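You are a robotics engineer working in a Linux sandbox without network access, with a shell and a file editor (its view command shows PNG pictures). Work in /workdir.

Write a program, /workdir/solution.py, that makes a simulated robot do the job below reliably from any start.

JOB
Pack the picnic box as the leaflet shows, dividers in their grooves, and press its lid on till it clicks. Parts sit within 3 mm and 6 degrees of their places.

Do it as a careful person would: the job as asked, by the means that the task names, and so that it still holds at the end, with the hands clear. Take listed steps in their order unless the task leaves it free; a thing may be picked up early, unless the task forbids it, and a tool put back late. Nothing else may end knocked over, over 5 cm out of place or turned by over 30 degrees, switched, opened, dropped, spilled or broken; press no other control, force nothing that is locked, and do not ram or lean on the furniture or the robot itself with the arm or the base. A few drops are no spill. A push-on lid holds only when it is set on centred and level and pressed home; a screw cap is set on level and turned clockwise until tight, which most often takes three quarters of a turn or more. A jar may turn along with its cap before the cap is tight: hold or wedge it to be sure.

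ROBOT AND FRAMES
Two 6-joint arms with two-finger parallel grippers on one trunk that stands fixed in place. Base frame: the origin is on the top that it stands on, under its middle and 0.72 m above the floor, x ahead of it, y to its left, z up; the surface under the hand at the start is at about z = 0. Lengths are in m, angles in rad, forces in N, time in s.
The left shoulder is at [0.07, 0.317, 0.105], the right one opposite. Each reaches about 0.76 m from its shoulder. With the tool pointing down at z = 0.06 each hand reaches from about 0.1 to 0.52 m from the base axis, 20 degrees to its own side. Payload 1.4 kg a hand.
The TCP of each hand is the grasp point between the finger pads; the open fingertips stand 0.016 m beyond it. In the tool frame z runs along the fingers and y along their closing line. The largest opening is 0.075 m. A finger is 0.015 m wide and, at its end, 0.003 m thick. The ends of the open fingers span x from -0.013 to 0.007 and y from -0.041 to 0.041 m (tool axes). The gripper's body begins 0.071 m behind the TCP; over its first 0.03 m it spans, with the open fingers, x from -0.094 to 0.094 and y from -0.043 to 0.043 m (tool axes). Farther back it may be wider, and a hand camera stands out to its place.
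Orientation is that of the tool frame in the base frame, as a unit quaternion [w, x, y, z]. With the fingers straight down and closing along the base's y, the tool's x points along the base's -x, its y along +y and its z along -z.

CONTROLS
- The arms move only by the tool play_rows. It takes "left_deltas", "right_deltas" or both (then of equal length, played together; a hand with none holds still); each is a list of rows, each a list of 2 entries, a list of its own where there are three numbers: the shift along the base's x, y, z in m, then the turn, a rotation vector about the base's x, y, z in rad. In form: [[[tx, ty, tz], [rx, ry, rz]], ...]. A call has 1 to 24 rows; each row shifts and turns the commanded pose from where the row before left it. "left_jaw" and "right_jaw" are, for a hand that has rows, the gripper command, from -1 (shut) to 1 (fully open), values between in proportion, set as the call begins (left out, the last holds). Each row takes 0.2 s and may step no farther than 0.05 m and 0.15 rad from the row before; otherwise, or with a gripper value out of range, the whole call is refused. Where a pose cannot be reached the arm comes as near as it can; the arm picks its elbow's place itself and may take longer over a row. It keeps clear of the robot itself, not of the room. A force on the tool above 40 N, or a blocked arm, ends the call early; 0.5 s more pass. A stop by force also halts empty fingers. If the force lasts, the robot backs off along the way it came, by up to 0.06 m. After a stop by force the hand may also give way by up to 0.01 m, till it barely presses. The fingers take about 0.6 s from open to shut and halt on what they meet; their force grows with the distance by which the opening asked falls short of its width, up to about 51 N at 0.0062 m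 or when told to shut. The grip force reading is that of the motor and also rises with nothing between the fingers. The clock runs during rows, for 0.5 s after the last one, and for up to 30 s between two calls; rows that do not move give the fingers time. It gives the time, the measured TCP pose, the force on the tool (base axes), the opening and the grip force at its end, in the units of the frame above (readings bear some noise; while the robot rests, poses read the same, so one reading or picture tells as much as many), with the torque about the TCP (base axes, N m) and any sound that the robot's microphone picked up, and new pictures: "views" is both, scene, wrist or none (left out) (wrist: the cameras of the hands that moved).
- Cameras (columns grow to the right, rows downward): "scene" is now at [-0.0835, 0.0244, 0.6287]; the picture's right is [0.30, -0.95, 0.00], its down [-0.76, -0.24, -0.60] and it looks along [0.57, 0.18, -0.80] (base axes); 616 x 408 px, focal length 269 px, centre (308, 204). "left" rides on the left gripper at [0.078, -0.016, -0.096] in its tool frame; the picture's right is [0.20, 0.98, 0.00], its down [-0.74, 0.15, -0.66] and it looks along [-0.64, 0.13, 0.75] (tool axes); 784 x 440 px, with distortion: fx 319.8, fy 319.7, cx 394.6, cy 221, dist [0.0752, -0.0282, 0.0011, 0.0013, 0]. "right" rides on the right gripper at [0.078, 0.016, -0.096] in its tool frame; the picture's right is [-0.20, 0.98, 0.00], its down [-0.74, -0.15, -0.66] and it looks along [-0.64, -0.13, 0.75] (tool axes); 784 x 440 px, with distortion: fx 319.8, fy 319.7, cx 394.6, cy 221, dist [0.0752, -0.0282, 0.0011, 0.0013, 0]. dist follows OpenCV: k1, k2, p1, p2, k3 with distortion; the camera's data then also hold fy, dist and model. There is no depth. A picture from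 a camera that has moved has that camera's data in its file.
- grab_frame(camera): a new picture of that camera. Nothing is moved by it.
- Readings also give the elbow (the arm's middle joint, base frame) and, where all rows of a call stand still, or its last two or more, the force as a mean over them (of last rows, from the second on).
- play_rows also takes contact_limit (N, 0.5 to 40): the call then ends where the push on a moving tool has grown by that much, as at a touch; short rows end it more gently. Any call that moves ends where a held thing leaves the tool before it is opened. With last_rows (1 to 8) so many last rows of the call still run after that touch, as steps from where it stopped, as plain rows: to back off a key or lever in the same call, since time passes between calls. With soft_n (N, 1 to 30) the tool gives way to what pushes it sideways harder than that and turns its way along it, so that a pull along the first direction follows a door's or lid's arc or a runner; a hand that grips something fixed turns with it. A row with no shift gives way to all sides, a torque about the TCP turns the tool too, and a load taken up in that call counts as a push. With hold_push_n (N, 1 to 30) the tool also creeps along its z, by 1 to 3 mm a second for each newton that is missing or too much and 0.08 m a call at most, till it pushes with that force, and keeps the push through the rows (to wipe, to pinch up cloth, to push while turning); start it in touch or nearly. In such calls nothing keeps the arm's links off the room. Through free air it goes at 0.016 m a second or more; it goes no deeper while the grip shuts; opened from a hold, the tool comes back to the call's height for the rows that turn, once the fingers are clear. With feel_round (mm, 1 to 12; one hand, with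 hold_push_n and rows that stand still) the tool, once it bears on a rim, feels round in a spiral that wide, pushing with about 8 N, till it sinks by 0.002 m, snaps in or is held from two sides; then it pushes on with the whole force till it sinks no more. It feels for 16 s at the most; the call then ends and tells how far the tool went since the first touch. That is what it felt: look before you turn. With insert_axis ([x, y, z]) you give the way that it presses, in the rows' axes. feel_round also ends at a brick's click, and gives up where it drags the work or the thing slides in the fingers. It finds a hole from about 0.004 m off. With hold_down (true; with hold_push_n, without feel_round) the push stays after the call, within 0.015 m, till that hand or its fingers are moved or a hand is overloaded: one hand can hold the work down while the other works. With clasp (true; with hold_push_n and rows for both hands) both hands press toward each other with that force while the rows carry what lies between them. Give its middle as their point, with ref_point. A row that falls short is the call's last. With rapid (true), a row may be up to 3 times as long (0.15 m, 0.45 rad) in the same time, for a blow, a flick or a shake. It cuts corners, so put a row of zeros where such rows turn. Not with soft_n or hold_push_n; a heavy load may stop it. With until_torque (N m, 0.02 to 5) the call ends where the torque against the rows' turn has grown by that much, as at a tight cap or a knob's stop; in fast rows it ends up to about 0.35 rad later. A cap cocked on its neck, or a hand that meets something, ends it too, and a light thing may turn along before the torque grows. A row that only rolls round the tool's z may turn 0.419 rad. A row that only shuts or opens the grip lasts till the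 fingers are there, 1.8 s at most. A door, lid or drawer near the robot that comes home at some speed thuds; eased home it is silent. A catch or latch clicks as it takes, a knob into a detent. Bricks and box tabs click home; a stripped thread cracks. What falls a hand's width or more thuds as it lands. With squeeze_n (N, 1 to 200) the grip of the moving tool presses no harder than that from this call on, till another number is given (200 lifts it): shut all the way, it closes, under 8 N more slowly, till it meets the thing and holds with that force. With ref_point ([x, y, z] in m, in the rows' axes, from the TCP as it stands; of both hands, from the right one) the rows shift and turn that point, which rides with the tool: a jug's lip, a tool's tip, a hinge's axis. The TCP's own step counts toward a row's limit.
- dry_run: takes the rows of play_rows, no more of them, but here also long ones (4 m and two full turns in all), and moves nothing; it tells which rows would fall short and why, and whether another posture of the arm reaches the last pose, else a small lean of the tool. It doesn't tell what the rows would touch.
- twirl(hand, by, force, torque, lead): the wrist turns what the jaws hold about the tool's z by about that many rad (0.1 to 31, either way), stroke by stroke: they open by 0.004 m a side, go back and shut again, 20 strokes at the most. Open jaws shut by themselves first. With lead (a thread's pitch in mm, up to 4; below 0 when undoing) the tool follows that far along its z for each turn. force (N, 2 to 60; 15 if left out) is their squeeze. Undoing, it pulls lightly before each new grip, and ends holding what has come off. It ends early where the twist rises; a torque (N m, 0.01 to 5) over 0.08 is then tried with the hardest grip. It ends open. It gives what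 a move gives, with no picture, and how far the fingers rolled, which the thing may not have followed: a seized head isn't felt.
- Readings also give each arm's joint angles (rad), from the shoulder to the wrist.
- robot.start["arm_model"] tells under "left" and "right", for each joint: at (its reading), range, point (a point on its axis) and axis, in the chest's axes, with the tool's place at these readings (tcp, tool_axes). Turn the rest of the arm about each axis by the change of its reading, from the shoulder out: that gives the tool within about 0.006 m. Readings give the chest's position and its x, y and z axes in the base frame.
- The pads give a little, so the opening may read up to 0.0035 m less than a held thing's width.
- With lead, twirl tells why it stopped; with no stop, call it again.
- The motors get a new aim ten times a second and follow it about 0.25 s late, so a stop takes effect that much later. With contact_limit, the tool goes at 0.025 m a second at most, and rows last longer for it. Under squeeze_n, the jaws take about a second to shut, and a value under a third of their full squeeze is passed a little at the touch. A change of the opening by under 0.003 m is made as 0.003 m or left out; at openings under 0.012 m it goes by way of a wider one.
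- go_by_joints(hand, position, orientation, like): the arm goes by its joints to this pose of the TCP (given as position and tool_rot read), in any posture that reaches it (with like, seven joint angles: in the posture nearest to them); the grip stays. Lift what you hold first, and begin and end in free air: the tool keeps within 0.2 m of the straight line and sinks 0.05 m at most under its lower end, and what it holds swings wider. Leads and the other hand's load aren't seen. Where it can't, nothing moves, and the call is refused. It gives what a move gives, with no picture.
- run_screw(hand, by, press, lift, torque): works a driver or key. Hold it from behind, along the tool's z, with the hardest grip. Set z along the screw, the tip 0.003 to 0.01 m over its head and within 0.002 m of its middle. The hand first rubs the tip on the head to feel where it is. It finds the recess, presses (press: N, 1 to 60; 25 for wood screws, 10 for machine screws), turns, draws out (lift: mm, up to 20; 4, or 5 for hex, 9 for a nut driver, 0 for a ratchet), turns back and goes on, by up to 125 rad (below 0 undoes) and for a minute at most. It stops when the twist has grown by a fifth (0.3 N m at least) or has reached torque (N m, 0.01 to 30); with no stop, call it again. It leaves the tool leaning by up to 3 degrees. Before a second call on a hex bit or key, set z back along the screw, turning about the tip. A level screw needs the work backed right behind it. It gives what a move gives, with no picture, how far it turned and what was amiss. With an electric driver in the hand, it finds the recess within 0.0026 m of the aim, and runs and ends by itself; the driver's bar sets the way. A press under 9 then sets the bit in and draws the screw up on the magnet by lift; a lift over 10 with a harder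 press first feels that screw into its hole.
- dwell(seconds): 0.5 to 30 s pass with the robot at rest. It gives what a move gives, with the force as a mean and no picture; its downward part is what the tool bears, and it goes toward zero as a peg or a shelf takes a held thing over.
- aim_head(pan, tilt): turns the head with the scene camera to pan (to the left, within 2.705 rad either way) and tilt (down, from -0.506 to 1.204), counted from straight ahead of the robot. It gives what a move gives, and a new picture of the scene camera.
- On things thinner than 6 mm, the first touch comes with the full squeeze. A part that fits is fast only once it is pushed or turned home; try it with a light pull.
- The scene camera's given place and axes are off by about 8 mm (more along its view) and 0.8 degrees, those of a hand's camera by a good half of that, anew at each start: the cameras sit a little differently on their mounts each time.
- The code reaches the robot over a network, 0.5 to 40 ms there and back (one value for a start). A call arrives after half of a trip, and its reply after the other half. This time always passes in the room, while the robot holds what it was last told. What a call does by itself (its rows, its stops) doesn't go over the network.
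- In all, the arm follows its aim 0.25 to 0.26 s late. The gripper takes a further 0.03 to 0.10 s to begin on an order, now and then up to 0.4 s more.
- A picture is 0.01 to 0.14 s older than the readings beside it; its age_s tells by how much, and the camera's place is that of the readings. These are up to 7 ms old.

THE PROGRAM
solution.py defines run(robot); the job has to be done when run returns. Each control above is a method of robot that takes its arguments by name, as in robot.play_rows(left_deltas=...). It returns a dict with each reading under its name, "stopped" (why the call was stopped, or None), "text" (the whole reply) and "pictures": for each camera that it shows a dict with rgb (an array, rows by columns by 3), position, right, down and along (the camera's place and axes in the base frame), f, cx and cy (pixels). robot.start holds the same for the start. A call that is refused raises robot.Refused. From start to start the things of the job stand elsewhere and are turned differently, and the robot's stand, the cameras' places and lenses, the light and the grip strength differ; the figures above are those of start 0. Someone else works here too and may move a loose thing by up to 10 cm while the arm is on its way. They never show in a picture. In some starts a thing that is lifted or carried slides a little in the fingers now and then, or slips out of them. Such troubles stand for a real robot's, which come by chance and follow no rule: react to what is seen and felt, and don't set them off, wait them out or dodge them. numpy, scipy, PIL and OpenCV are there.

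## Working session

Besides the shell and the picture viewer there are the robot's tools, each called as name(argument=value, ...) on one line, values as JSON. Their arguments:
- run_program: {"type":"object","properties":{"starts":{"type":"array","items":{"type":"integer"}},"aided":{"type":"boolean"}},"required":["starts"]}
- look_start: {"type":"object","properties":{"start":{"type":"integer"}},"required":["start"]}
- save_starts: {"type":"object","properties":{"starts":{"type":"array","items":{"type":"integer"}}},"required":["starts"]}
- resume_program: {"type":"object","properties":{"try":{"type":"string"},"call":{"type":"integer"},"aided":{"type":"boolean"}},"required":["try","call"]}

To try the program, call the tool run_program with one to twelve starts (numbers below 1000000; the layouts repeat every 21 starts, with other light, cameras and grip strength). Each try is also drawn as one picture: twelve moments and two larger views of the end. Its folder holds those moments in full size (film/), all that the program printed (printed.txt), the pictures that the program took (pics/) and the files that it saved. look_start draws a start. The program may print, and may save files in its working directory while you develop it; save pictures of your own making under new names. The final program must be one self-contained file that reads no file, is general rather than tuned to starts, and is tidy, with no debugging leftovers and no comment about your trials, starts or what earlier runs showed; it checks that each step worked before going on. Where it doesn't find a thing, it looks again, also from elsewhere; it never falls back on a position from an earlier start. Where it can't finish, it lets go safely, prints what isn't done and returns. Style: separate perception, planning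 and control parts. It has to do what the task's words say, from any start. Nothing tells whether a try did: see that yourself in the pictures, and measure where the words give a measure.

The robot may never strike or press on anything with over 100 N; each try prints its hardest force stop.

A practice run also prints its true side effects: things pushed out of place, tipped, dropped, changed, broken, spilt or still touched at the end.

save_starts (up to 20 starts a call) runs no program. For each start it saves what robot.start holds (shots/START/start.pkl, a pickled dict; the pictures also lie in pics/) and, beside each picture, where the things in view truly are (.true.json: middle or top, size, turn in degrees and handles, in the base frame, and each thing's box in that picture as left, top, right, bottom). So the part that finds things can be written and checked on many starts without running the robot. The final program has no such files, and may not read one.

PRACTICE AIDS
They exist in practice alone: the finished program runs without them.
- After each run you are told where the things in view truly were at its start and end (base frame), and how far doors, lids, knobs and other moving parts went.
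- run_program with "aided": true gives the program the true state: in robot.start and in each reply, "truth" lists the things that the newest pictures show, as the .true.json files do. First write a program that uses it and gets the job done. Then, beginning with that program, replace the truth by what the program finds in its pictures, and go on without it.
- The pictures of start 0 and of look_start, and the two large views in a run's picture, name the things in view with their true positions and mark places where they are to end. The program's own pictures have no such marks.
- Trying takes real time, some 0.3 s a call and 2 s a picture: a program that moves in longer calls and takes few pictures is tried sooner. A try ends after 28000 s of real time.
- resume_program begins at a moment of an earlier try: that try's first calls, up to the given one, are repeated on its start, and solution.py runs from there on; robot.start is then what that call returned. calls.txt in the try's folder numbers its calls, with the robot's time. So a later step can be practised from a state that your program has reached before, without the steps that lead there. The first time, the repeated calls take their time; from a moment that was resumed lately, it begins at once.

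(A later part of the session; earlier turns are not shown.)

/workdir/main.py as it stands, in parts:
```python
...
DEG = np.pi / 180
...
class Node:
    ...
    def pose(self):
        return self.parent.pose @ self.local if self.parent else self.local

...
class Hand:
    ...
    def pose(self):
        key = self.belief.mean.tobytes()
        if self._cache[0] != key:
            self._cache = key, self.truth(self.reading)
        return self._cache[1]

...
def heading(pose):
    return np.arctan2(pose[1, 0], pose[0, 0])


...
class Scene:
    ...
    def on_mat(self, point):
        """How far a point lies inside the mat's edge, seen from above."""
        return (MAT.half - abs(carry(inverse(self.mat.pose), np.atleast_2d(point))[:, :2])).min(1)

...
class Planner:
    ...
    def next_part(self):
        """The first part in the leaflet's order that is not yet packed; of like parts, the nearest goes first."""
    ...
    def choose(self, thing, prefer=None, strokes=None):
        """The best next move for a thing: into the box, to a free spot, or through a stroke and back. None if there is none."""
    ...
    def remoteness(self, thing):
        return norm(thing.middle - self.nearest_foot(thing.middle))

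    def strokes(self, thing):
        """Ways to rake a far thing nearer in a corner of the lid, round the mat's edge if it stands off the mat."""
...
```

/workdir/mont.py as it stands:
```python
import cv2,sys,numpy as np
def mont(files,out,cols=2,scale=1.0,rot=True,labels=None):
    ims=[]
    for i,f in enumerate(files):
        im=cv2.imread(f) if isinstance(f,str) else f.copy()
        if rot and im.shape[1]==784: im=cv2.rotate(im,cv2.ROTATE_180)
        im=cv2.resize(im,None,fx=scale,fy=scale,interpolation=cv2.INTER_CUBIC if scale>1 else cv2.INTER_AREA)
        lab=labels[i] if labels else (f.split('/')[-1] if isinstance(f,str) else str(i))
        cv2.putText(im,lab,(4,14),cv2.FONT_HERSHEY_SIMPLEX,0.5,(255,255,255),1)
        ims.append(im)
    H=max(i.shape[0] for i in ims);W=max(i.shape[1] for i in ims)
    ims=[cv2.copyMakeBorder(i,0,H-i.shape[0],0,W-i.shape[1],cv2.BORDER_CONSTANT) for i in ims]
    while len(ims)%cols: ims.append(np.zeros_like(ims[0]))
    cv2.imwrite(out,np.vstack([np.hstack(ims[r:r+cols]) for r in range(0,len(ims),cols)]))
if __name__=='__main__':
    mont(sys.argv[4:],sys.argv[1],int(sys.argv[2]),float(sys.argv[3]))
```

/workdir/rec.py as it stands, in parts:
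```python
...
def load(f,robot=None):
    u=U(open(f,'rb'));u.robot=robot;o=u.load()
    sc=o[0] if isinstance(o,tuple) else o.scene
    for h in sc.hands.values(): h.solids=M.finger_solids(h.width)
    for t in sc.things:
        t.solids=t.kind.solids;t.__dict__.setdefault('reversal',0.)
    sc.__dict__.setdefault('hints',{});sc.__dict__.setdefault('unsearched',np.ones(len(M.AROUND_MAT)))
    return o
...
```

```bash
cd /workdir; grep -n "" runs/033_start19/dev.txt | tail -60 | cut -c1-220; cat sol_rec.py; cat rec.py | head -80
```

```text
208: 168  210.4   528    slide [-0.   0.2 -0.3  1.3 -1.  -1.2] [-2.9 -1.6 -0.3]
209: 169  210.4   530   look left 0.2s fingers 0.95/172 | mat 0.93/106 | roll 1.00/101 | roll 0.96/55
210: 169  210.4   530    miss [-0.   0.   0.7 -1.7  1.5 -1.2]
211: 170  212.5   533  nip 10.2 1 2.5 1.1
212: 172  215.7   540    slide [-0.3  0.7 -0.9  1.5 -1.8 -3.8] [3.6 2.7 1.4]
213: 173  215.7   541 bring room 1.8969481930662009
214: 174  219.5   551    travel [ 2.2 -1.5 -0.1  0.  -4.4  3. ]
215: 175  219.5   554   look left 0.3s fingers 0.88/172 | mat 0.95/149 | box 0.90/145 | long divider 1.00/137 | short divider 0.88/56 | roll 0.96/81
216: 176  221.8   559    slide [-0.1  0.5 -0.3 -0.5 -0.2  0.3] [-1.4  0.7 -0.1]
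217: 177  221.8   561   look left 0.3s fingers 0.90/172 | mat 0.91/152 | box 0.99/152 | long divider 1.00/86 | short divider 0.93/91 | roll 0.91/81
218: 177  221.8   561    miss [ 0.  -1.2 -0.   4.1  1.2  1.9]
219: 178  224.3   566    slide [-0.2  0.  -0.7 -0.3 -1.6 -1.1] [-1.   0.1 -0.7]
220: 179  224.3   569   look left 0.3s fingers 0.85/162 | mat 0.98/145 | box 0.97/135 | long divider 0.96/164 | short divider 0.94/163 | roll 0.96/48
221: 179  224.3   569    miss [ 1.3  0.3  0.6 -0.2  0.1  3.4]
222: 180  226.1   573    slide [-0.3  0.3 -0.4 -2.5  0.2  0.2] [-0.8 -0.3 -0.8]
223: 181  226.1   575   look left 0.4s fingers 0.86/162 | mat 0.98/146 | box 0.95/134 | long divider 0.96/167 | short divider 0.95/161 | roll 1.00/48
224: 181  226.1   575    miss [ 0.1 -0.5  0.2  3.4  0.6 -0.8]
225: 183  229.2   581    slide [ 0.7  0.5 -1.8  4.3 -0.4 -1.3] [ 0.1  0.  -1.2]
226: 184  229.2   583   look left 0.2s fingers 0.93/178 | mat 0.93/167 | box 0.98/163 | long divider 0.97/159 | short divider 0.90/82 | roll 0.95/64
227: 184  229.2   583 DONE roll 0.24 [-0.3 -0.6  0.  -0.1  0.2 -0. ]
228: 184  229.2   583 ===  roll
229: 184  229.2   583 PACKED roll 0.24
230: 184  229.2   583 ===  roll
231: 186  233.1   589    travel [ 1.6  0.4  1.  -2.9 -8.1 -2.7]
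232: 187  233.1   592   look left 0.7s fingers 0.90/178 | mat 0.90/121 | roll 0.88/57 | lid found 1.22 0.79/390
233: 187  233.1   592 SETBACK no grip reaches it
234: 187  233.1   592 ===  roll
235: 189  235.3   595    travel [ 1.1 -0.8  4.3 -0.3 -7.  -2. ]
236: 190  235.3   598   look left 0.5s fingers 0.93/178 | mat 0.90/116 | roll 0.88/57 | lid found 1.43 0.94/408
237: 190  235.3   598 SETBACK no grip reaches it
238: 190  235.3   598 ===  roll
239: 192  237.3   601    travel [ 1.2 -1.   3.5 -2.1 -5.   0.4]
240: 193  237.3   604   look left 0.6s fingers 0.92/178 | mat 0.88/116 | roll 0.88/56 | lid found 1.42 0.93/393
241: 193  237.3   604 SETBACK no grip reaches it
242: 193  237.3   604 ===  roll
243: 195  239.2   607    travel [ 0.2 -0.9  0.7 -2.5 -1.5 -1.3]
244: 196  239.2   609   look left 0.5s fingers 0.93/178 | mat 0.89/114 | roll 0.86/58 | lid found 1.35 0.88/379
245: 196  239.2   609 SETBACK no grip reaches it
246: 196  239.2   609 ===  roll
247: 198  241.3   612    travel [-0.2 -1.1 -0.9 -5.2  3.8 -2.5]
248: 199  241.3   615   look left 0.8s fingers 0.94/178 | mat 0.84/113 | roll 0.82/57 | lid found 1.33 0.88/368
249: 199  241.3   615 SETBACK no grip reaches it
250: 199  241.3   615 ===  roll
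251: 201  243.6   618    travel [-1.4 -0.8 -2.9 -8.2  7.8 -1.7]
252: 202  243.6   620   look left 0.8s fingers 0.90/178 | mat 0.88/111 | roll 0.80/60 | lid found 1.34 0.90/359
253: 202  243.6   621 SETBACK no grip reaches it
254: 202  243.6   621 ===  roll
255: 204  246.0   624    travel [-1.2 -1.5 -2.7 -9.   8.8 -3. ]
256: 205  246.0   627   look left 0.5s fingers 0.89/178 | mat 0.85/111 | roll 0.85/60 | lid found 1.32 0.89/358
257: 205  246.0   627 SETBACK no grip reaches it
258: 205  246.0   627 ===  roll
259: 207  247.9   629    travel [-1.1 -1.5 -2.7 -9.5 10.  -2.8]
260: 208  247.9   633   look left 0.7s fingers 0.89/178 | mat 0.86/111 | roll 0.85/60 | lid found 1.33 0.89/358
261: 208  247.9   633 SETBACK no grip reaches it
262: 208  247.9   633 ===  roll
263: 210  250.2   636    travel [ -1.2  -1.5  -2.6 -10.3  11.1  -2.4]
264: 211  250.2   639   look left 0.6s fingers 0.89/178 | mat 0.86/111 | roll 0.83/60 | lid found 1.37 0.92/358
265: 211  250.2   639 SETBACK no grip reaches it
266: 211  250.2   639 ===  roll
267: 211  250.2   639 end
import sys; sys.path.insert(0,'/workdir')
import rec
def run(robot): rec.run(robot)
"""dev recorder: logs calls, snapshots the scene before each observe, checkpoints the packer."""
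import pickle,io,os,time,sys,numpy as np
import main as M,cv2
cv2.setNumThreads(1)
np.set_printoptions(linewidth=200,suppress=True,precision=1)
SHARED={n:v for n,v in vars(M).items() if isinstance(v,(M.Kind,M.Solid))}
for n,v in list(SHARED.items()):
    if isinstance(v,M.Kind):
        SHARED[n+'.solids']=v.solids
IDS={id(v):n for n,v in SHARED.items()}
class P(pickle.Pickler):
    def persistent_id(s,o):
        if id(o) in IDS: return IDS[id(o)]
        if isinstance(o,Rec): return 'robot'
        if isinstance(o,(M.Picture,M.Match)): return 'none'
class U(pickle.Unpickler):
    robot=None
    def persistent_load(s,k): return s.robot if k=='robot' else None if k=='none' else SHARED[k]
def save(o,f):
    with open(f,'wb') as h: P(h,4).dump(o)
def load(f,robot=None):
    u=U(open(f,'rb'));u.robot=robot;o=u.load()
    sc=o[0] if isinstance(o,tuple) else o.scene
    for h in sc.hands.values(): h.solids=M.finger_solids(h.width)
    for t in sc.things:
        t.solids=t.kind.solids;t.__dict__.setdefault('reversal',0.)
    sc.__dict__.setdefault('hints',{});sc.__dict__.setdefault('unsearched',np.ones(len(M.AROUND_MAT)))
    return o
EVENTS=('take','leave','jostle','lose','refute')
class Abort(Exception): pass
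class Rec:
    setbacks=0;limit=99;calls=99999
    def __init__(s,robot,n=0):
        s.r=robot;s.start=robot.start;s.Refused=robot.Refused;s.n=n;s.clock=0;s.depth=0;os.makedirs('snap',exist_ok=True);s.f=open('log.pkl','wb');s.truth=robot.start.get('truth');s.keep('start',{},robot.start)
    def keep(s,name,kw,r):
        q={k:v for k,v in r.items() if k!='pictures'};pickle.dump((s.n,name,kw,q),s.f);s.f.flush();s.clock=r.get('clock',s.clock);s.truth=r.get('truth',s.truth)
    def __getattr__(s,name):
        def call(**kw):
            r=getattr(s.r,name)(**kw);s.n+=1;s.keep(name,kw,r);return r
        return call
def install(rec):
    out=open('dev.txt','w');t0=time.time()
    def log(*a):
        print(f'{rec.n:4d} {rec.clock:6.1f} {time.time()-t0:5.0f}',*a,file=out,flush=True)
        rec.setbacks+=a[0]=='SETBACK'
        if a[0]=='=== ' and (rec.setbacks>=rec.limit or rec.n>rec.calls): raise Abort
    M.log=log
    obs=M.Scene.observe
    def observe(sc,name,data):
        save((sc,name,data,rec.truth),f'snap/{rec.n:04d}{name[0]}.pkl');t=time.process_time();obs(sc,name,data)
        log('  look',name,f'{time.process_time()-t:.1f}s',' | '.join(f'{k[:16]} {m.support:.2f}/{m.count}' if m else k for k,m in sc.fits if m or k=='WIDE'))
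    M.Scene.observe=observe
    for nm in EVENTS:
        def wrap(nm,f):
            def g(sc,*a):
                rec.depth+=1
                if rec.depth==1: pickle.dump((rec.n,'event',nm,[('T',sc.things.index(x)) if isinstance(x,M.Thing) else ('H',x.name) if isinstance(x,M.Hand) else ('V',x) for x in a]),rec.f)
                try: return f(sc,*a)
                finally: rec.depth-=1
            return g
        if hasattr(M.Scene,nm): setattr(M.Scene,nm,wrap(nm,getattr(M.Scene,nm)))
    def checkpoint(pk,thing):
        log('=== ',thing.kind.name);save(pk,f'snap/cp{rec.n:04d}.pkl')
    M.checkpoint=checkpoint
    return log
def start_no():
    import re
    for p in [os.getcwd()]+list(os.environ.values()):
        m=re.search(r'start(\d+)',p)
        if m: return int(m[1])
def run(robot,resume=None,only=None,limit=9,calls=900):
    rec=Rec(robot,int(resume[-8:-4]) if resume else 0);rec.limit=limit;rec.calls=calls;log=install(rec)
    try:
        if resume:
            pk=load(resume,rec);pk.finish()
        elif only is not None:
            pk=M.Packer(rec);pk.reviewed=True;pk.reviews=9;M.Packer.review=lambda s: s.locate(s.scene.box)
            for t in pk.scene.parts: t.packed=not any(k in t.kind.name for k in only)
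            pk.run()
        else: M.run(rec)
```

```bash
cd /workdir; cat src/a_geom.py; cat src/b_parts.py
```

```text
"""Pack the picnic box as its leaflet shows and press the lid on.

The file has five parts: geometry, the catalogue of parts, perception, planning and control.
Poses are 4 x 4 matrices, twists are (shift, turn), and lengths are in metres.
"""
import contextlib
import copy
import itertools
from collections import Counter
from dataclasses import dataclass

import cv2
import numpy as np
from scipy.spatial import ConvexHull
from scipy.spatial.transform import Rotation

MM = 1e-3
DEG = np.pi / 180
PRINT = False  #DEV
log = checkpoint = lambda *a: None  #DEV


# ======================================================================================
# Geometry
# ======================================================================================

def norm(v):
    return np.sqrt((v * v).sum(-1))


def frame(rotation=np.eye(3), position=(0, 0, 0)):
    pose = np.eye(4)
    pose[:3, :3], pose[:3, 3] = rotation, position
    return pose


def shift(x=0.0, y=0.0, z=0.0):
    return frame(position=(x, y, z))


def turn(axis, angle):
    """Turn about the axis 0, 1 or 2; an array of angles gives an array of poses."""
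    i, j = (axis + 1) % 3, (axis + 2) % 3
    pose = np.tile(np.eye(4), np.shape(angle) + (1, 1))
    pose[..., i, i] = pose[..., j, j] = np.cos(angle)
    pose[..., j, i], pose[..., i, j] = np.sin(angle), -np.sin(angle)
    return pose


def inverse(pose):
    return np.linalg.inv(pose)


def carry(pose, points):
    return points @ np.swapaxes(pose[..., :3, :3], -1, -2) + pose[..., None, :3, 3]


def rotvec(rotation):
    return Rotation.from_matrix(rotation).as_rotvec()


def twisted(twist):
    return frame(cv2.Rodrigues(np.array(twist[3:], float))[0], twist[:3])


def twist_of(pose):
    return np.r_[pose[:3, 3], rotvec(pose[:3, :3])]


def step_between(start, end):
    """Shift and turn, in the outer axes, that lead from one pose to the other."""
    return np.r_[end[:3, 3] - start[:3, 3], rotvec(end[:3, :3] @ start[:3, :3].T)]


def stepped(pose, step):
    return frame(twisted(step)[:3, :3] @ pose[:3, :3], pose[:3, 3] + step[:3])


def adjoint(pose):
    rotation = pose[:3, :3]
    out = np.zeros((6, 6))
    out[:3, :3] = out[3:, 3:] = rotation
    out[:3, 3:] = np.cross(pose[:3, 3], rotation.T).T
    return out


def spread(shifts, turns):
    """Standard deviations of a twist, given in millimetres and degrees."""
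    return np.r_[np.ones(3) * shifts * MM, np.ones(3) * turns * DEG]


# ======================================================================================
# Catalogue: the robot's build, the parts, and the plan on the leaflet
# ======================================================================================

# Hue in degrees, saturation (below 0 for cool hues) and value, as (none, full, full, none) bounds.
PAINTS = {
    "mat": (None, (-0.6, -0.45, 0.2, 0.33), (0.15, 0.25, 0.85, 1.0)),
    "paper": (None, (-0.3, -0.2, 0.25, 0.38), (0.4, 0.55, 2, 3)),
    "rice": (None, (-0.3, -0.2, 0.36, 0.5), (0.3, 0.45, 2, 3)),
    "grey": (None, (-0.6, -0.4, 0.5, 1.0), (-1, 0, 0.33, 0.48)),
    "dark": (None, None, (-1, 0, 0.2, 0.32)),
    "yellow": ((31, 37, 58, 66), (0.5, 0.68, 2, 3), (0.12, 0.22, 2, 3)),
    "rim": ((25, 33, 60, 75), (0.12, 0.5, 2, 3), (0.2, 0.32, 2, 3)),
    "orange": ((12, 18, 29, 34), (0.62, 0.76, 2, 3), (0.15, 0.28, 2, 3)),
    "red": ((-20, -10, 12, 19), (0.5, 0.64, 2, 3), (0.1, 0.2, 2, 3)),
    "pink": ((-30, -15, 14, 23), (0.15, 0.25, 0.56, 0.68), (0.14, 0.28, 2, 3)),
    "lime": ((55, 63, 90, 105), (0.25, 0.38, 0.8, 0.95), (0.1, 0.2, 2, 3)),
    "green": ((58, 68, 125, 140), (0.35, 0.52, 2, 3), (0.06, 0.12, 0.65, 0.85)),
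    "teal": ((140, 150, 180, 190), (-3, -2, -0.45, -0.3), (0.08, 0.15, 0.7, 0.9)),
    "blue": ((180, 195, 235, 250), (-3, -2, -0.28, -0.15), (0.05, 0.1, 0.55, 0.7)),
}
SHADES = {"rice": 1, "dark": -1, "grey": -1, "blue": -1}    # paints that are lighter or darker than what lies round them
MAT_COLOUR = np.array([150.0, 160.0, 160.0])


class Solid:
    """A convex piece, stacked from rounded rectangles (z, half x, half y, corner[, x, y]) in mm.

    With a wall it is hollow and open at the top. Its faces across y mirror their background, and so
    show no outline, when they are seen at a sine below its gloss. One that blends has the box's own paint.
    """

    def __init__(self, paint, layers, wall=0.0, at=(0, 0), capped=False, gloss=0.0, blends=False):
        self.paint, self.wall, self.capped, self.gloss, self.blends = paint, wall * MM, capped, gloss, blends
        self.layers = np.array([(*row, *at)[:6] for row in layers], float) * MM
        angle = np.concatenate([np.linspace(k, k + 1, 9) for k in range(4)]) * np.pi / 2
        side = np.repeat([(1, 1), (-1, 1), (-1, -1), (1, -1)], 9, axis=0)
        ring = np.c_[np.cos(angle), np.sin(angle)]
        points = np.vstack([np.c_[side * (hx - r, hy - r) + ring * r + (x, y), np.full(36, z)]
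                            for z, hx, hy, r, x, y in self.layers])
        hull = ConvexHull(points)
        self.points = points[hull.vertices]
        self.planes = np.unique(hull.equations.round(6), axis=0)
        self.low, self.high = points.min(0), points.max(0)
        self.centre, self.radius = (self.low + self.high) / 2, norm(self.high - self.low) / 2
        face, corner = np.nonzero(hull.neighbors > np.arange(len(hull.neighbors))[:, None])
        edges = points[hull.simplices[face[:, None], (corner[:, None] + (1, 2)) % 3]]
        sides = hull.equations[np.c_[face, hull.neighbors[face, corner]], :3]
        twist = (np.cross(sides[:, 0], sides[:, 1]) * (edges[:, 1] - edges[:, 0])).sum(1)
        sides[twist < 0] = sides[twist < 0, ::-1]
        self.edges, self.sides = edges[abs(twist) > 1e-8], sides[abs(twist) > 1e-8]
        z, hx, hy, r = layers[-1][:4]
        inset = wall - max(self.high[0] / MM - hx, 0)
        self.mouth = Solid(paint, [(z - k, hx - inset, hy - inset, r - inset) for k in (0.5, 0.4)]) if wall else None

    def warped(self, warp):
        """A copy for the eye, deformed by an affine map."""
        other, back = copy.copy(self), inverse(warp)
        other.points, other.edges = carry(warp, self.points), carry(warp, self.edges)
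        other.sides, other.planes = self.sides @ back[:3, :3], self.planes @ back
        other.mouth = self.mouth and self.mouth.warped(warp)
        return other

    def distance(self, points):
        """Signed distance of points from the surface."""
        z = points[..., 2]
        hx, hy, r, x, y = (np.interp(z, self.layers[:, 0], c) for c in self.layers.T[1:])
        side = _corner_distance(abs(points[..., 0] - x) - hx + r, abs(points[..., 1] - y) - hy + r) - r
        if self.wall:
            side = abs(side + self.wall / 2) - self.wall / 2
        return _corner_distance(side, np.maximum(z - self.high[2], self.low[2] - z))

    def blocks(self, eye, points, margin):
        """Which sight lines from the eye to the points pass through this piece."""
        room = margin - self.planes[:, :3] @ eye - self.planes[:, 3]
        rate = (points - eye) @ self.planes[:, :3].T
        with np.errstate(divide="ignore", invalid="ignore"):
            reach = room / rate
        enter = np.where(rate < 0, reach, 0).max(1)
        hit = enter < np.where(rate > 0, reach, 1).min(1).clip(max=1)
        if self.wall:
            entry = eye + (points - eye) * enter[:, None]
            hit &= self.distance(entry) < 2 * margin + 0.5 * MM
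        return hit


def _corner_distance(a, b):
    return np.hypot(a.clip(0), b.clip(0)) + np.maximum(a, b).clip(max=0)


def block(paint, hx, hy, low, high, corner=0.0, edge=0.0, **more):
    """A box or cylinder whose top and bottom edges are rounded by edge."""
    arc = [(edge * (1 - np.cos(a)), edge * (1 - np.sin(a))) for a in np.linspace(0, np.pi / 2, 4 if edge else 1)]
    rows = [(low + up, cut) for up, cut in arc] + [(high - up, cut) for up, cut in arc[::-1]]
    return Solid(paint, [(z, hx - cut, hy - cut, max(corner - cut, 0)) for z, cut in rows], **more)


def lathe(paint, profile, **more):
    return Solid(paint, [(z, r, r, r) for z, r in profile], **more)


@dataclass(eq=False)
class Kind:
    """A sort of thing. Its origin is the middle of its foot; a flat one is held across its y axis."""
    name: str
    solids: list
    is_round: bool = False
    topples: tuple = ()     # angles about its y axis at which it can also rest
    bites: tuple = ()       # heights in mm at which the pads may take it, the best first
    squeeze: float = 0.0    # grip force in N; soft food has none set, and is held by a slight dent

    def __post_init__(self):
        self.points = np.vstack([s.points for s in self.solids])
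        self.half = self.points.max(0)[:2]
        self.height = self.points[:, 2].max()
        self.middle = np.array([0, 0, self.height / 2])
        self.radius = norm(self.points - self.middle).max()
        self.flip = shift(*self.middle) @ turn(1, np.pi) @ shift(*-self.middle)
        self.small = self.radius < 35 * MM
        self.mark = max(self.solids, key=lambda s: (s.paint in PAINTS, s.high[2]))    # the piece it is spotted by


def divider(name, paint, half):
    layers = [(0, half, 1.4, 0), (21.2, half, 1.4, 0), (34, half - 11.9, 1.4, 0)]
    return Kind(name, [Solid(paint, layers, gloss=0.4)], bites=(22, 26), squeeze=40)


def cup(name, paint):
    flutes, floor = lathe("clear", [(0, 17), (23, 22.4)], wall=4), lathe("floor", [(0.5, 16), (1.5, 16)])
    return Kind(name, [lathe(paint, [(0, 18), (22.7, 23.3)], wall=1.1), flutes, floor], True, bites=(14, 18), squeeze=4)


def cake(name, paint):
    profile = [(0, 12.5), (1, 13.4), (5, 14.3), (12, 14.9), (20, 14.6), (25, 14), (28, 12.6), (30, 10.2), (31, 4)]
    return Kind(name, [lathe(paint, profile)], True, (90,), (17, 22, 24, 25.5))


def lid_rim():
    """Four bars, each the hull of the skirt that goes over the box and the flange that rests on it."""
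    section = [(0, 0, 1.5), (6, 0, 5.6), (8.2, 0, 5.6), (9, 1.2, 5.6)]
    bars = []
    for side in (-1, 1):
        bars.append(Solid("rim", [(z, 96.7, (b - a) / 2, 0, 0, side * (72.7 - (a + b) / 2)) for z, a, b in section]))
        bars.append(Solid("rim", [(z, (b - a) / 2, 70.9, 0, side * (98.9 - (a + b) / 2), 0) for z, a, b in section]))
    return bars


# Pieces painted "plain" or "floor" hide what lies behind them but are not fitted; "clear" ones are only obstacles.
MAT = Kind("mat", [block("mat", 400, 150, 0, 6)])
LEAFLET = Kind("leaflet", [block("paper", 209, 1, 0, 297)])
RACK = Kind("rack", [block("plain", 102, 42, 0, 12)])
CLOTH = Kind("cloth", [block("clear", 65, 65, 0, 45, 65, 20)], True)
RIBS = [(89.6, 19, 2.4, 4.5), (-89.6, 19, 2.4, 4.5), (16, 12.2, 4.5, 2.8), (16, -63.5, 4.5, 2.5)]
BOX = Kind("box", [block("yellow", 95, 69, 0, 26, 5, 1, wall=3), block("floor", 91, 65, 1, 4)]
           + [block("clear", hx, hy, 3, 25, at=(x, y)) for x, y, hx, hy in RIBS])
LID = Kind("lid", [block("yellow", 25, 8, 30.8, 49, 3.2, 3.2), *lid_rim(), block("clear", 96, 70, 9, 31)],
           bites=(40, 43), squeeze=45)
LONG_DIVIDER, SHORT_DIVIDER = divider("long divider", "green", 91.5), divider("short divider", "orange", 41)
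ROLL = Kind("roll", [block("dark", 17.9, 17.9, 0, 30, 17.9, 0.4, capped=True), lathe("rice", [(29.9, 16.9), (30, 16.9)])],
            True, (90,), (17, 21, 23, 25))
BLUE_CUP, RED_CUP = cup("blue cup", "blue"), cup("red cup", "red")
PINK_CAKE, GREEN_CAKE = cake("pink cake", "pink"), cake("green cake", "lime")
OMELETTE = Kind("omelette", [block("yellow", 9.55, 21.1, 0, 29, 5, 4.8, blends=True)], False, (90,), (16, 20, 23))
BOTTLE = Kind("bottle", [lathe("dark", [(0, 9.2), (1.1, 10.3), (26, 10.3), (28, 8)]),
                         lathe("red", [(28, 6.9), (38, 6.9), (39, 6)])], True, (90,), (18, 22), 10)
TRUNK = [block("clear", 55, 55, 0, 50, 55), block("clear", 28, 28, 0, 600, 28)]
FOOT = [block("clear", 64, 64, 0, 150, 64), block("clear", 45, 105, 0, 15)]
COUNTER = block("clear", 1200, 300, 0, 210, at=(0, 660))    # the kitchen units behind the table, in the mat's frame
FLOOR, CUP_FLOOR = 4 * MM, 4 * MM
LID_HOLLOW = np.array([93, 67]) * MM
DIVIDERS, CAKES = (LONG_DIVIDER, SHORT_DIVIDER), (PINK_CAKE, GREEN_CAKE)
RACK_FLOOR = 9 * MM
AROUND_MAT = np.mgrid[-0.45:0.46:0.03, -0.3:0.19:0.03, 0.02:0.03].reshape(3, -1).T     # where parts are looked for

# The leaflet, in its order: (part, place along and across the box in mm, turn in degrees).
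PLAN = [(LONG_DIVIDER, 0, 19, 0), (SHORT_DIVIDER, 16, -24.5, 90),
        (ROLL, -63, 43.5, 0), (ROLL, -21, 43.5, 0), (ROLL, 21, 43.5, 0), (ROLL, 63, 43.5, 0),
        (BLUE_CUP, -64, -25, 0), (RED_CUP, -13, -25, 0), (PINK_CAKE, -64, -25, 0), (GREEN_CAKE, -13, -25, 0),
        (OMELETTE, 32.3, -25, 0), (OMELETTE, 54.2, -25, 0), (BOTTLE, 79, -25, 0)]

# A finger's section along the tool's z, in mm: (z, back x, front x, inner y, outer y).
FINGER = np.array([(-62, -92, 7, 3.2, 24), (-47, -64, 7, 3.3, 23), (-32.4, -48, 5.7, 2.1, 16.9),
                   (-11.5, -29, 5.7, 0.7, 8), (2, -16.5, 5.7, -0.1, 5.5), (15.8, -3.2, 5.7, -0.1, 2.8)])
PALM = block("plain", 50, 46, -95, -62, at=(-45, 0))
LIMBS = [(1, block("plain", 33, 33, -50, 200, 33)), (1, block("plain", 50, 50, 170, 310, 50)),       # (link, piece)
         (2, block("plain", 50, 50, -50, 290, 50)), (3, block("plain", 60, 60, -110, 50, 60)),
         (5, block("plain", 90, 50, -110, 0, 20, at=(-70, 0)))]
OPEN = 75 * MM
BITE = np.array([-1.3, 0, 10.5]) * MM   # the spot on the pads that is brought to a part


def finger_solids(width):
    solids = []
    for side in (-1, 1):
        rows = [(z, (front - back) / 2, (outer - inner) / 2, 0, (front + back) / 2,
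                 side * (outer + inner + width / MM) / 2) for z, back, front, inner, outer in FINGER]
        solids += [Solid("grey" if low[0] > -40 else "plain", (low, high)) for low, high in zip(rows, rows[1:])]
    return solids + [PALM]


HANDS = ("left", "right")
DOWN = frame(np.diag([-1.0, 1.0, -1.0]))


class Linkage:
    """The kinematics of one arm; all methods also take stacks of poses or joint angles."""

    AXES = (2, 1, 1, 1, 0, 2)
    LOW = np.array([-2.5, -1.535, 0.45, -1.535, -1.535, -2.059])
    HIGH = np.array([2.5, 2.059, 3.054, 1.535, 1.535, 2.059])
    SHOULDER, UPPER, FORE, BEND, WRIST = (0.02, 0, 0.105), 0.264, 0.2522, 0.24, 0.074
    SPAN = 0.504
    TOOL = DOWN @ shift(0.0446, 0, 0.166)

    def __init__(self, model):
        self.base = np.r_[model["point"][0][:2], 0.0]

    def links(self, joints):
        angles = np.moveaxis(joints - (0, 0, self.BEND, np.pi - self.BEND, 0, 0), -1, 0)
        offsets = (self.base, self.SHOULDER, (0, 0, self.UPPER), (0, 0, self.FORE), (0, 0, -self.WRIST), (0, 0, 0))
        moves = [shift(*offset) @ turn(axis, angle) for offset, axis, angle in zip(offsets, self.AXES, angles)]
        return list(itertools.accumulate(moves, np.matmul))

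    def tool(self, joints):
        return self.links(joints)[-1] @ self.TOOL

    def _planar(self, pose):
        """The arm's swing, the wrist's pose and pitch in the arm's plane, and the forearm's end from the shoulder."""
        wrist = pose @ inverse(self.TOOL)
        x, y, z = np.moveaxis(wrist[..., :3, 3] - self.base, -1, 0)
        swing = np.arctan2(y, x)
        rest = turn(2, -swing) @ wrist
        pitch = np.arctan2(rest[..., 0, 2], rest[..., 2, 2])
        out = np.hypot(x, y) + self.WRIST * np.sin(pitch) - self.SHOULDER[0]
        return swing, rest, pitch, out, z + self.WRIST * np.cos(pitch) - self.SHOULDER[2]

    def overreach(self, pose):
        """The level shift that brings a pose near enough for the elbow to stay bent."""
        swing, _, _, out, up = self._planar(pose)
        excess = (out - np.sqrt((self.SPAN ** 2 - up ** 2).clip(0))).clip(0)
        return -excess[..., None] * np.stack([np.cos(swing), np.sin(swing), 0 * swing], -1)

    def joints(self, pose):
        swing, rest, pitch, out, up = self._planar(pose)
        cosine = (out ** 2 + up ** 2 - self.UPPER ** 2 - self.FORE ** 2) / (2 * self.UPPER * self.FORE)
        bend = np.arccos(np.clip(cosine, -1, 1))
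        lean = np.arctan2(out, up) - np.arctan2(self.FORE * np.sin(bend), self.UPPER + self.FORE * np.cos(bend))
        elbow = bend + self.BEND
        return np.stack([swing, lean, elbow, np.pi + pitch - lean - elbow, -np.arcsin(rest[..., 1, 2].clip(-1, 1)),
                         np.arctan2(rest[..., 1, 0], rest[..., 1, 1])], -1)

    def slack(self, pose):
        """The least distance of a joint from its limit at this pose; below 0 when out of reach."""
        joints = self.joints(pose)
        return np.minimum(joints - self.LOW, self.HIGH - joints).min(-1)
```

```bash
cd /workdir; cat > a.py <<'E'
import rec,main as M,numpy as np
from main import *
np.set_printoptions(precision=3)
pk=rec.load('runs/033_start19/snap/cp0187.pkl');sc=pk.scene;pl=pk.planner
for t in sc.things:
    if t.known: print(t.kind.name,t.middle,t.sure,t.lost,'tilt %.1f'%(np.arccos(t.pose[2,2])/DEG),'yaw %.0f'%(heading(t.pose)/DEG),'rem %.3f'%pl.remoteness(t))
r=pl.next_part();print(r.kind.name,r.middle,sc.on_mat(r.middle))
print(pl.choose(r))
st=pl.strokes(r);print(len(st),[len(s) for s in st])
print(pl.choose(sc.lid), pl.choose(sc.lid,None,st))
E
python3 a.py; python3 rv.py 33.19 1 784 440 187
```

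```text
mat [0.428 0.289 0.003] True False tilt 0.0 yaw -135 rem 0.368
box [0.383 0.23  0.019] True False tilt 0.2 yaw -135 rem 0.331
long divider [0.396 0.216 0.027] True False tilt 0.6 yaw 45 rem 0.347
short divider [0.354 0.237 0.027] True False tilt 0.2 yaw 135 rem 0.302
roll [0.457 0.243 0.025] True False tilt 0.2 yaw 154 rem 0.402
roll [0.429 0.214 0.025] True False tilt 0.0 yaw -175 rem 0.380
roll [0.398 0.185 0.025] True False tilt 0.1 yaw 165 rem 0.358
roll [0.648 0.654 0.018] True False tilt 14.4 yaw -137 rem 0.687
blue cup [0.226 0.505 0.012] True False tilt 1.7 yaw -133 rem 0.264
red cup [0.127 0.236 0.013] True False tilt 1.1 yaw -141 rem 0.094
pink cake [0.232 0.379 0.015] True False tilt 1.2 yaw -135 rem 0.190
green cake [0.151 0.339 0.015] False False tilt 0.7 yaw -136 rem 0.101
omelette [ 0.329 -0.017  0.02 ] True False tilt 0.3 yaw -68 rem 0.391
omelette [0.252 0.123 0.02 ] True False tilt 0.5 yaw -158 rem 0.262
bottle [0.167 0.034 0.026] True False tilt 0.4 yaw -136 rem 0.288
lid [0.733 0.484 0.03 ] False False tilt 1.8 yaw 142 rem 0.698
leaflet [0.617 0.109 0.129] False False tilt 30.5 yaw -132 rem 0.603
rack [0.274 0.027 0.012] False False tilt 0.0 yaw -135 rem 0.347
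cloth [0.808 0.732 0.023] False False tilt 0.0 yaw 0 rem 0.864
roll [0.648 0.654 0.018] [-0.013]
None
2 [5, 5]
None NoneTraceback (most recent call last):
  File "/workdir/rv.py", line 19, in <module>
    mont(ims,'/workdir/v/a.png',max(1,int(1600/(w*s))) if len(ims)>1 else 1,1,labels=lab,rot=False)
    ~~~~^^^^^^^^^^^^^^^^^^^^^^^^^^^^^^^^^^^^^^^^^^^^^^^^^^^^^^^^^^^^^^^^^^^^^^^^^^^^^^^^^^^^^^^^^^^
  File "/workdir/mont.py", line 11, in mont
    H=max(i.shape[0] for i in ims);W=max(i.shape[1] for i in ims)
ValueError: max() iterable argument is empty
```

View /workdir/v/a.png

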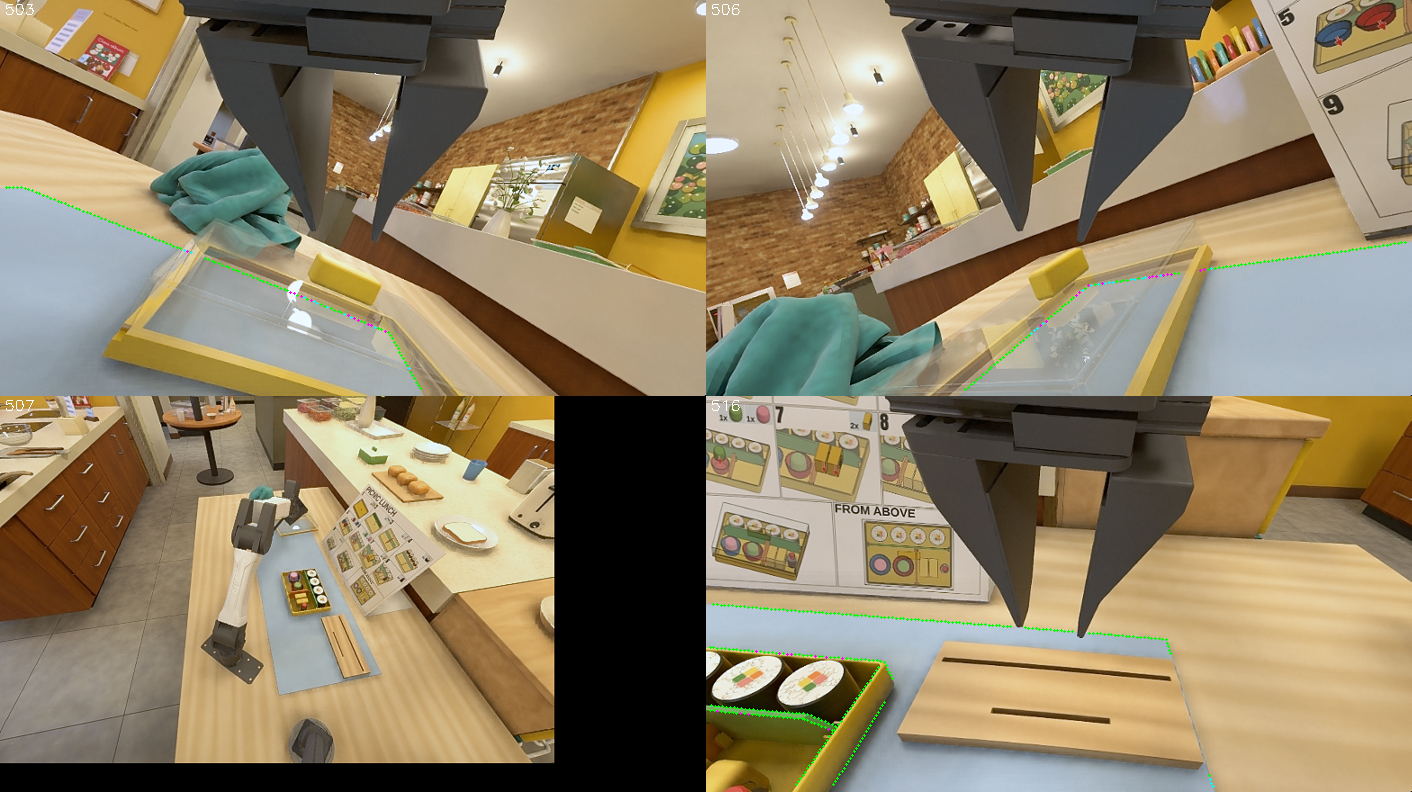

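```bash
cd /workdir; cat rv.py; ls runs/033_start19/snap | tail -30; cat tr.py; python3 tr.py 33.19 roll 187 187; python3 tr.py 33.19 lid 187 187
```

```text
"""rv.py run scale w h idx[:x:y].. : replay with current code and draw overlays to v/a.png"""
import sys
from replay import *
from mont import mont
s=float(sys.argv[2]);w,h=int(sys.argv[3]),int(sys.argv[4]);ids={int(a.split(':')[0]):[int(v) for v in a.split(':')[1:]] or ([392,220] if w>700 else [385,290]) for a in sys.argv[5:]};ims=[];lab=[]
for n,nm,sc,truth in replay(sys.argv[1],max(ids),min(ids)):
    if n in ids:
        x,y=ids[n];im=cv2.cvtColor((255*(sc.picture.rgb.clip(0,255)/255)**.8).astype('u1'),cv2.COLOR_RGB2BGR)
        if sc.close: im=cv2.rotate(im,cv2.ROTATE_180)
        x0,y0=x-w//2,y-h//2
        im=cv2.resize(cv2.copyMakeBorder(im,200,200,200,200,0)[y0+200:y0+200+h,x0+200:x0+200+w],None,fx=s,fy=s,interpolation=cv2.INTER_CUBIC)
        for _,m in sc.fits:
            if m is None: continue
            o,e,st,miss,sw=m.dbg
            for u,k,dd in zip(o.pixels,st,miss):
                if sc.close: u=sc.picture.size-1-u
                cv2.circle(im,tuple(np.round((u-(x0,y0)+.5)*s-.5).astype(int)),1,(0,255,0) if k>.1 and abs(dd)<.5 else (255,255,0) if k>.1 and abs(dd)<1 else (255,0,255),-1)
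        ims.append(im);lab.append(str(n))
mont(ims,'/workdir/v/a.png',max(1,int(1600/(w*s))) if len(ims)>1 else 1,1,labels=lab,rot=False)
0175l.pkl
0177l.pkl
0179l.pkl
0181l.pkl
0184l.pkl
0187l.pkl
0190l.pkl
0193l.pkl
0196l.pkl
0199l.pkl
0202l.pkl
0205l.pkl
0208l.pkl
0211l.pkl
cp0000.pkl
cp0006.pkl
cp0056.pkl
cp0107.pkl
cp0110.pkl
cp0135.pkl
cp0161.pkl
cp0184.pkl
cp0187.pkl
cp0190.pkl
cp0193.pkl
cp0196.pkl
cp0199.pkl
cp0202.pkl
cp0205.pkl
cp0208.pkl
"""tr.py run name [first last]: truth of things over a run"""
import sys;from rd import rd
last=None;a=[int(x) for x in sys.argv[3:]]+[0,9999][len(sys.argv)-3:]
for n,name,kw,r in rd(sys.argv[1]):
    if name!='event' and 'truth' in r and a[0]<=n<=a[1]:
        s=['%s %s y%d t%d z%s'%(t['name'][:12],[round(x*1e3) for x in t['centre']],t.get('yaw',0),t.get('tilt',0),[round(x*1e3) for x in t.get('foot_top_z',[])]) for t in r['truth'] if any(k in t['name'] for k in sys.argv[2].split(',')) and 'centre' in t]
        if s and s!=last: print(n,*s,sep=' | ');last=s
187 | seaweed rice [656, 658, 19] y124 t16 z[-1, 39] | seaweed rice [406, 191, 25] y-140 t0 z[10, 40] | seaweed rice [437, 220, 25] y9 t0 z[10, 40] | seaweed rice [466, 250, 25] y66 t0 z[10, 40]
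187 | snap lid [741, 490, 30] y142 t3 z[0, 60]
```

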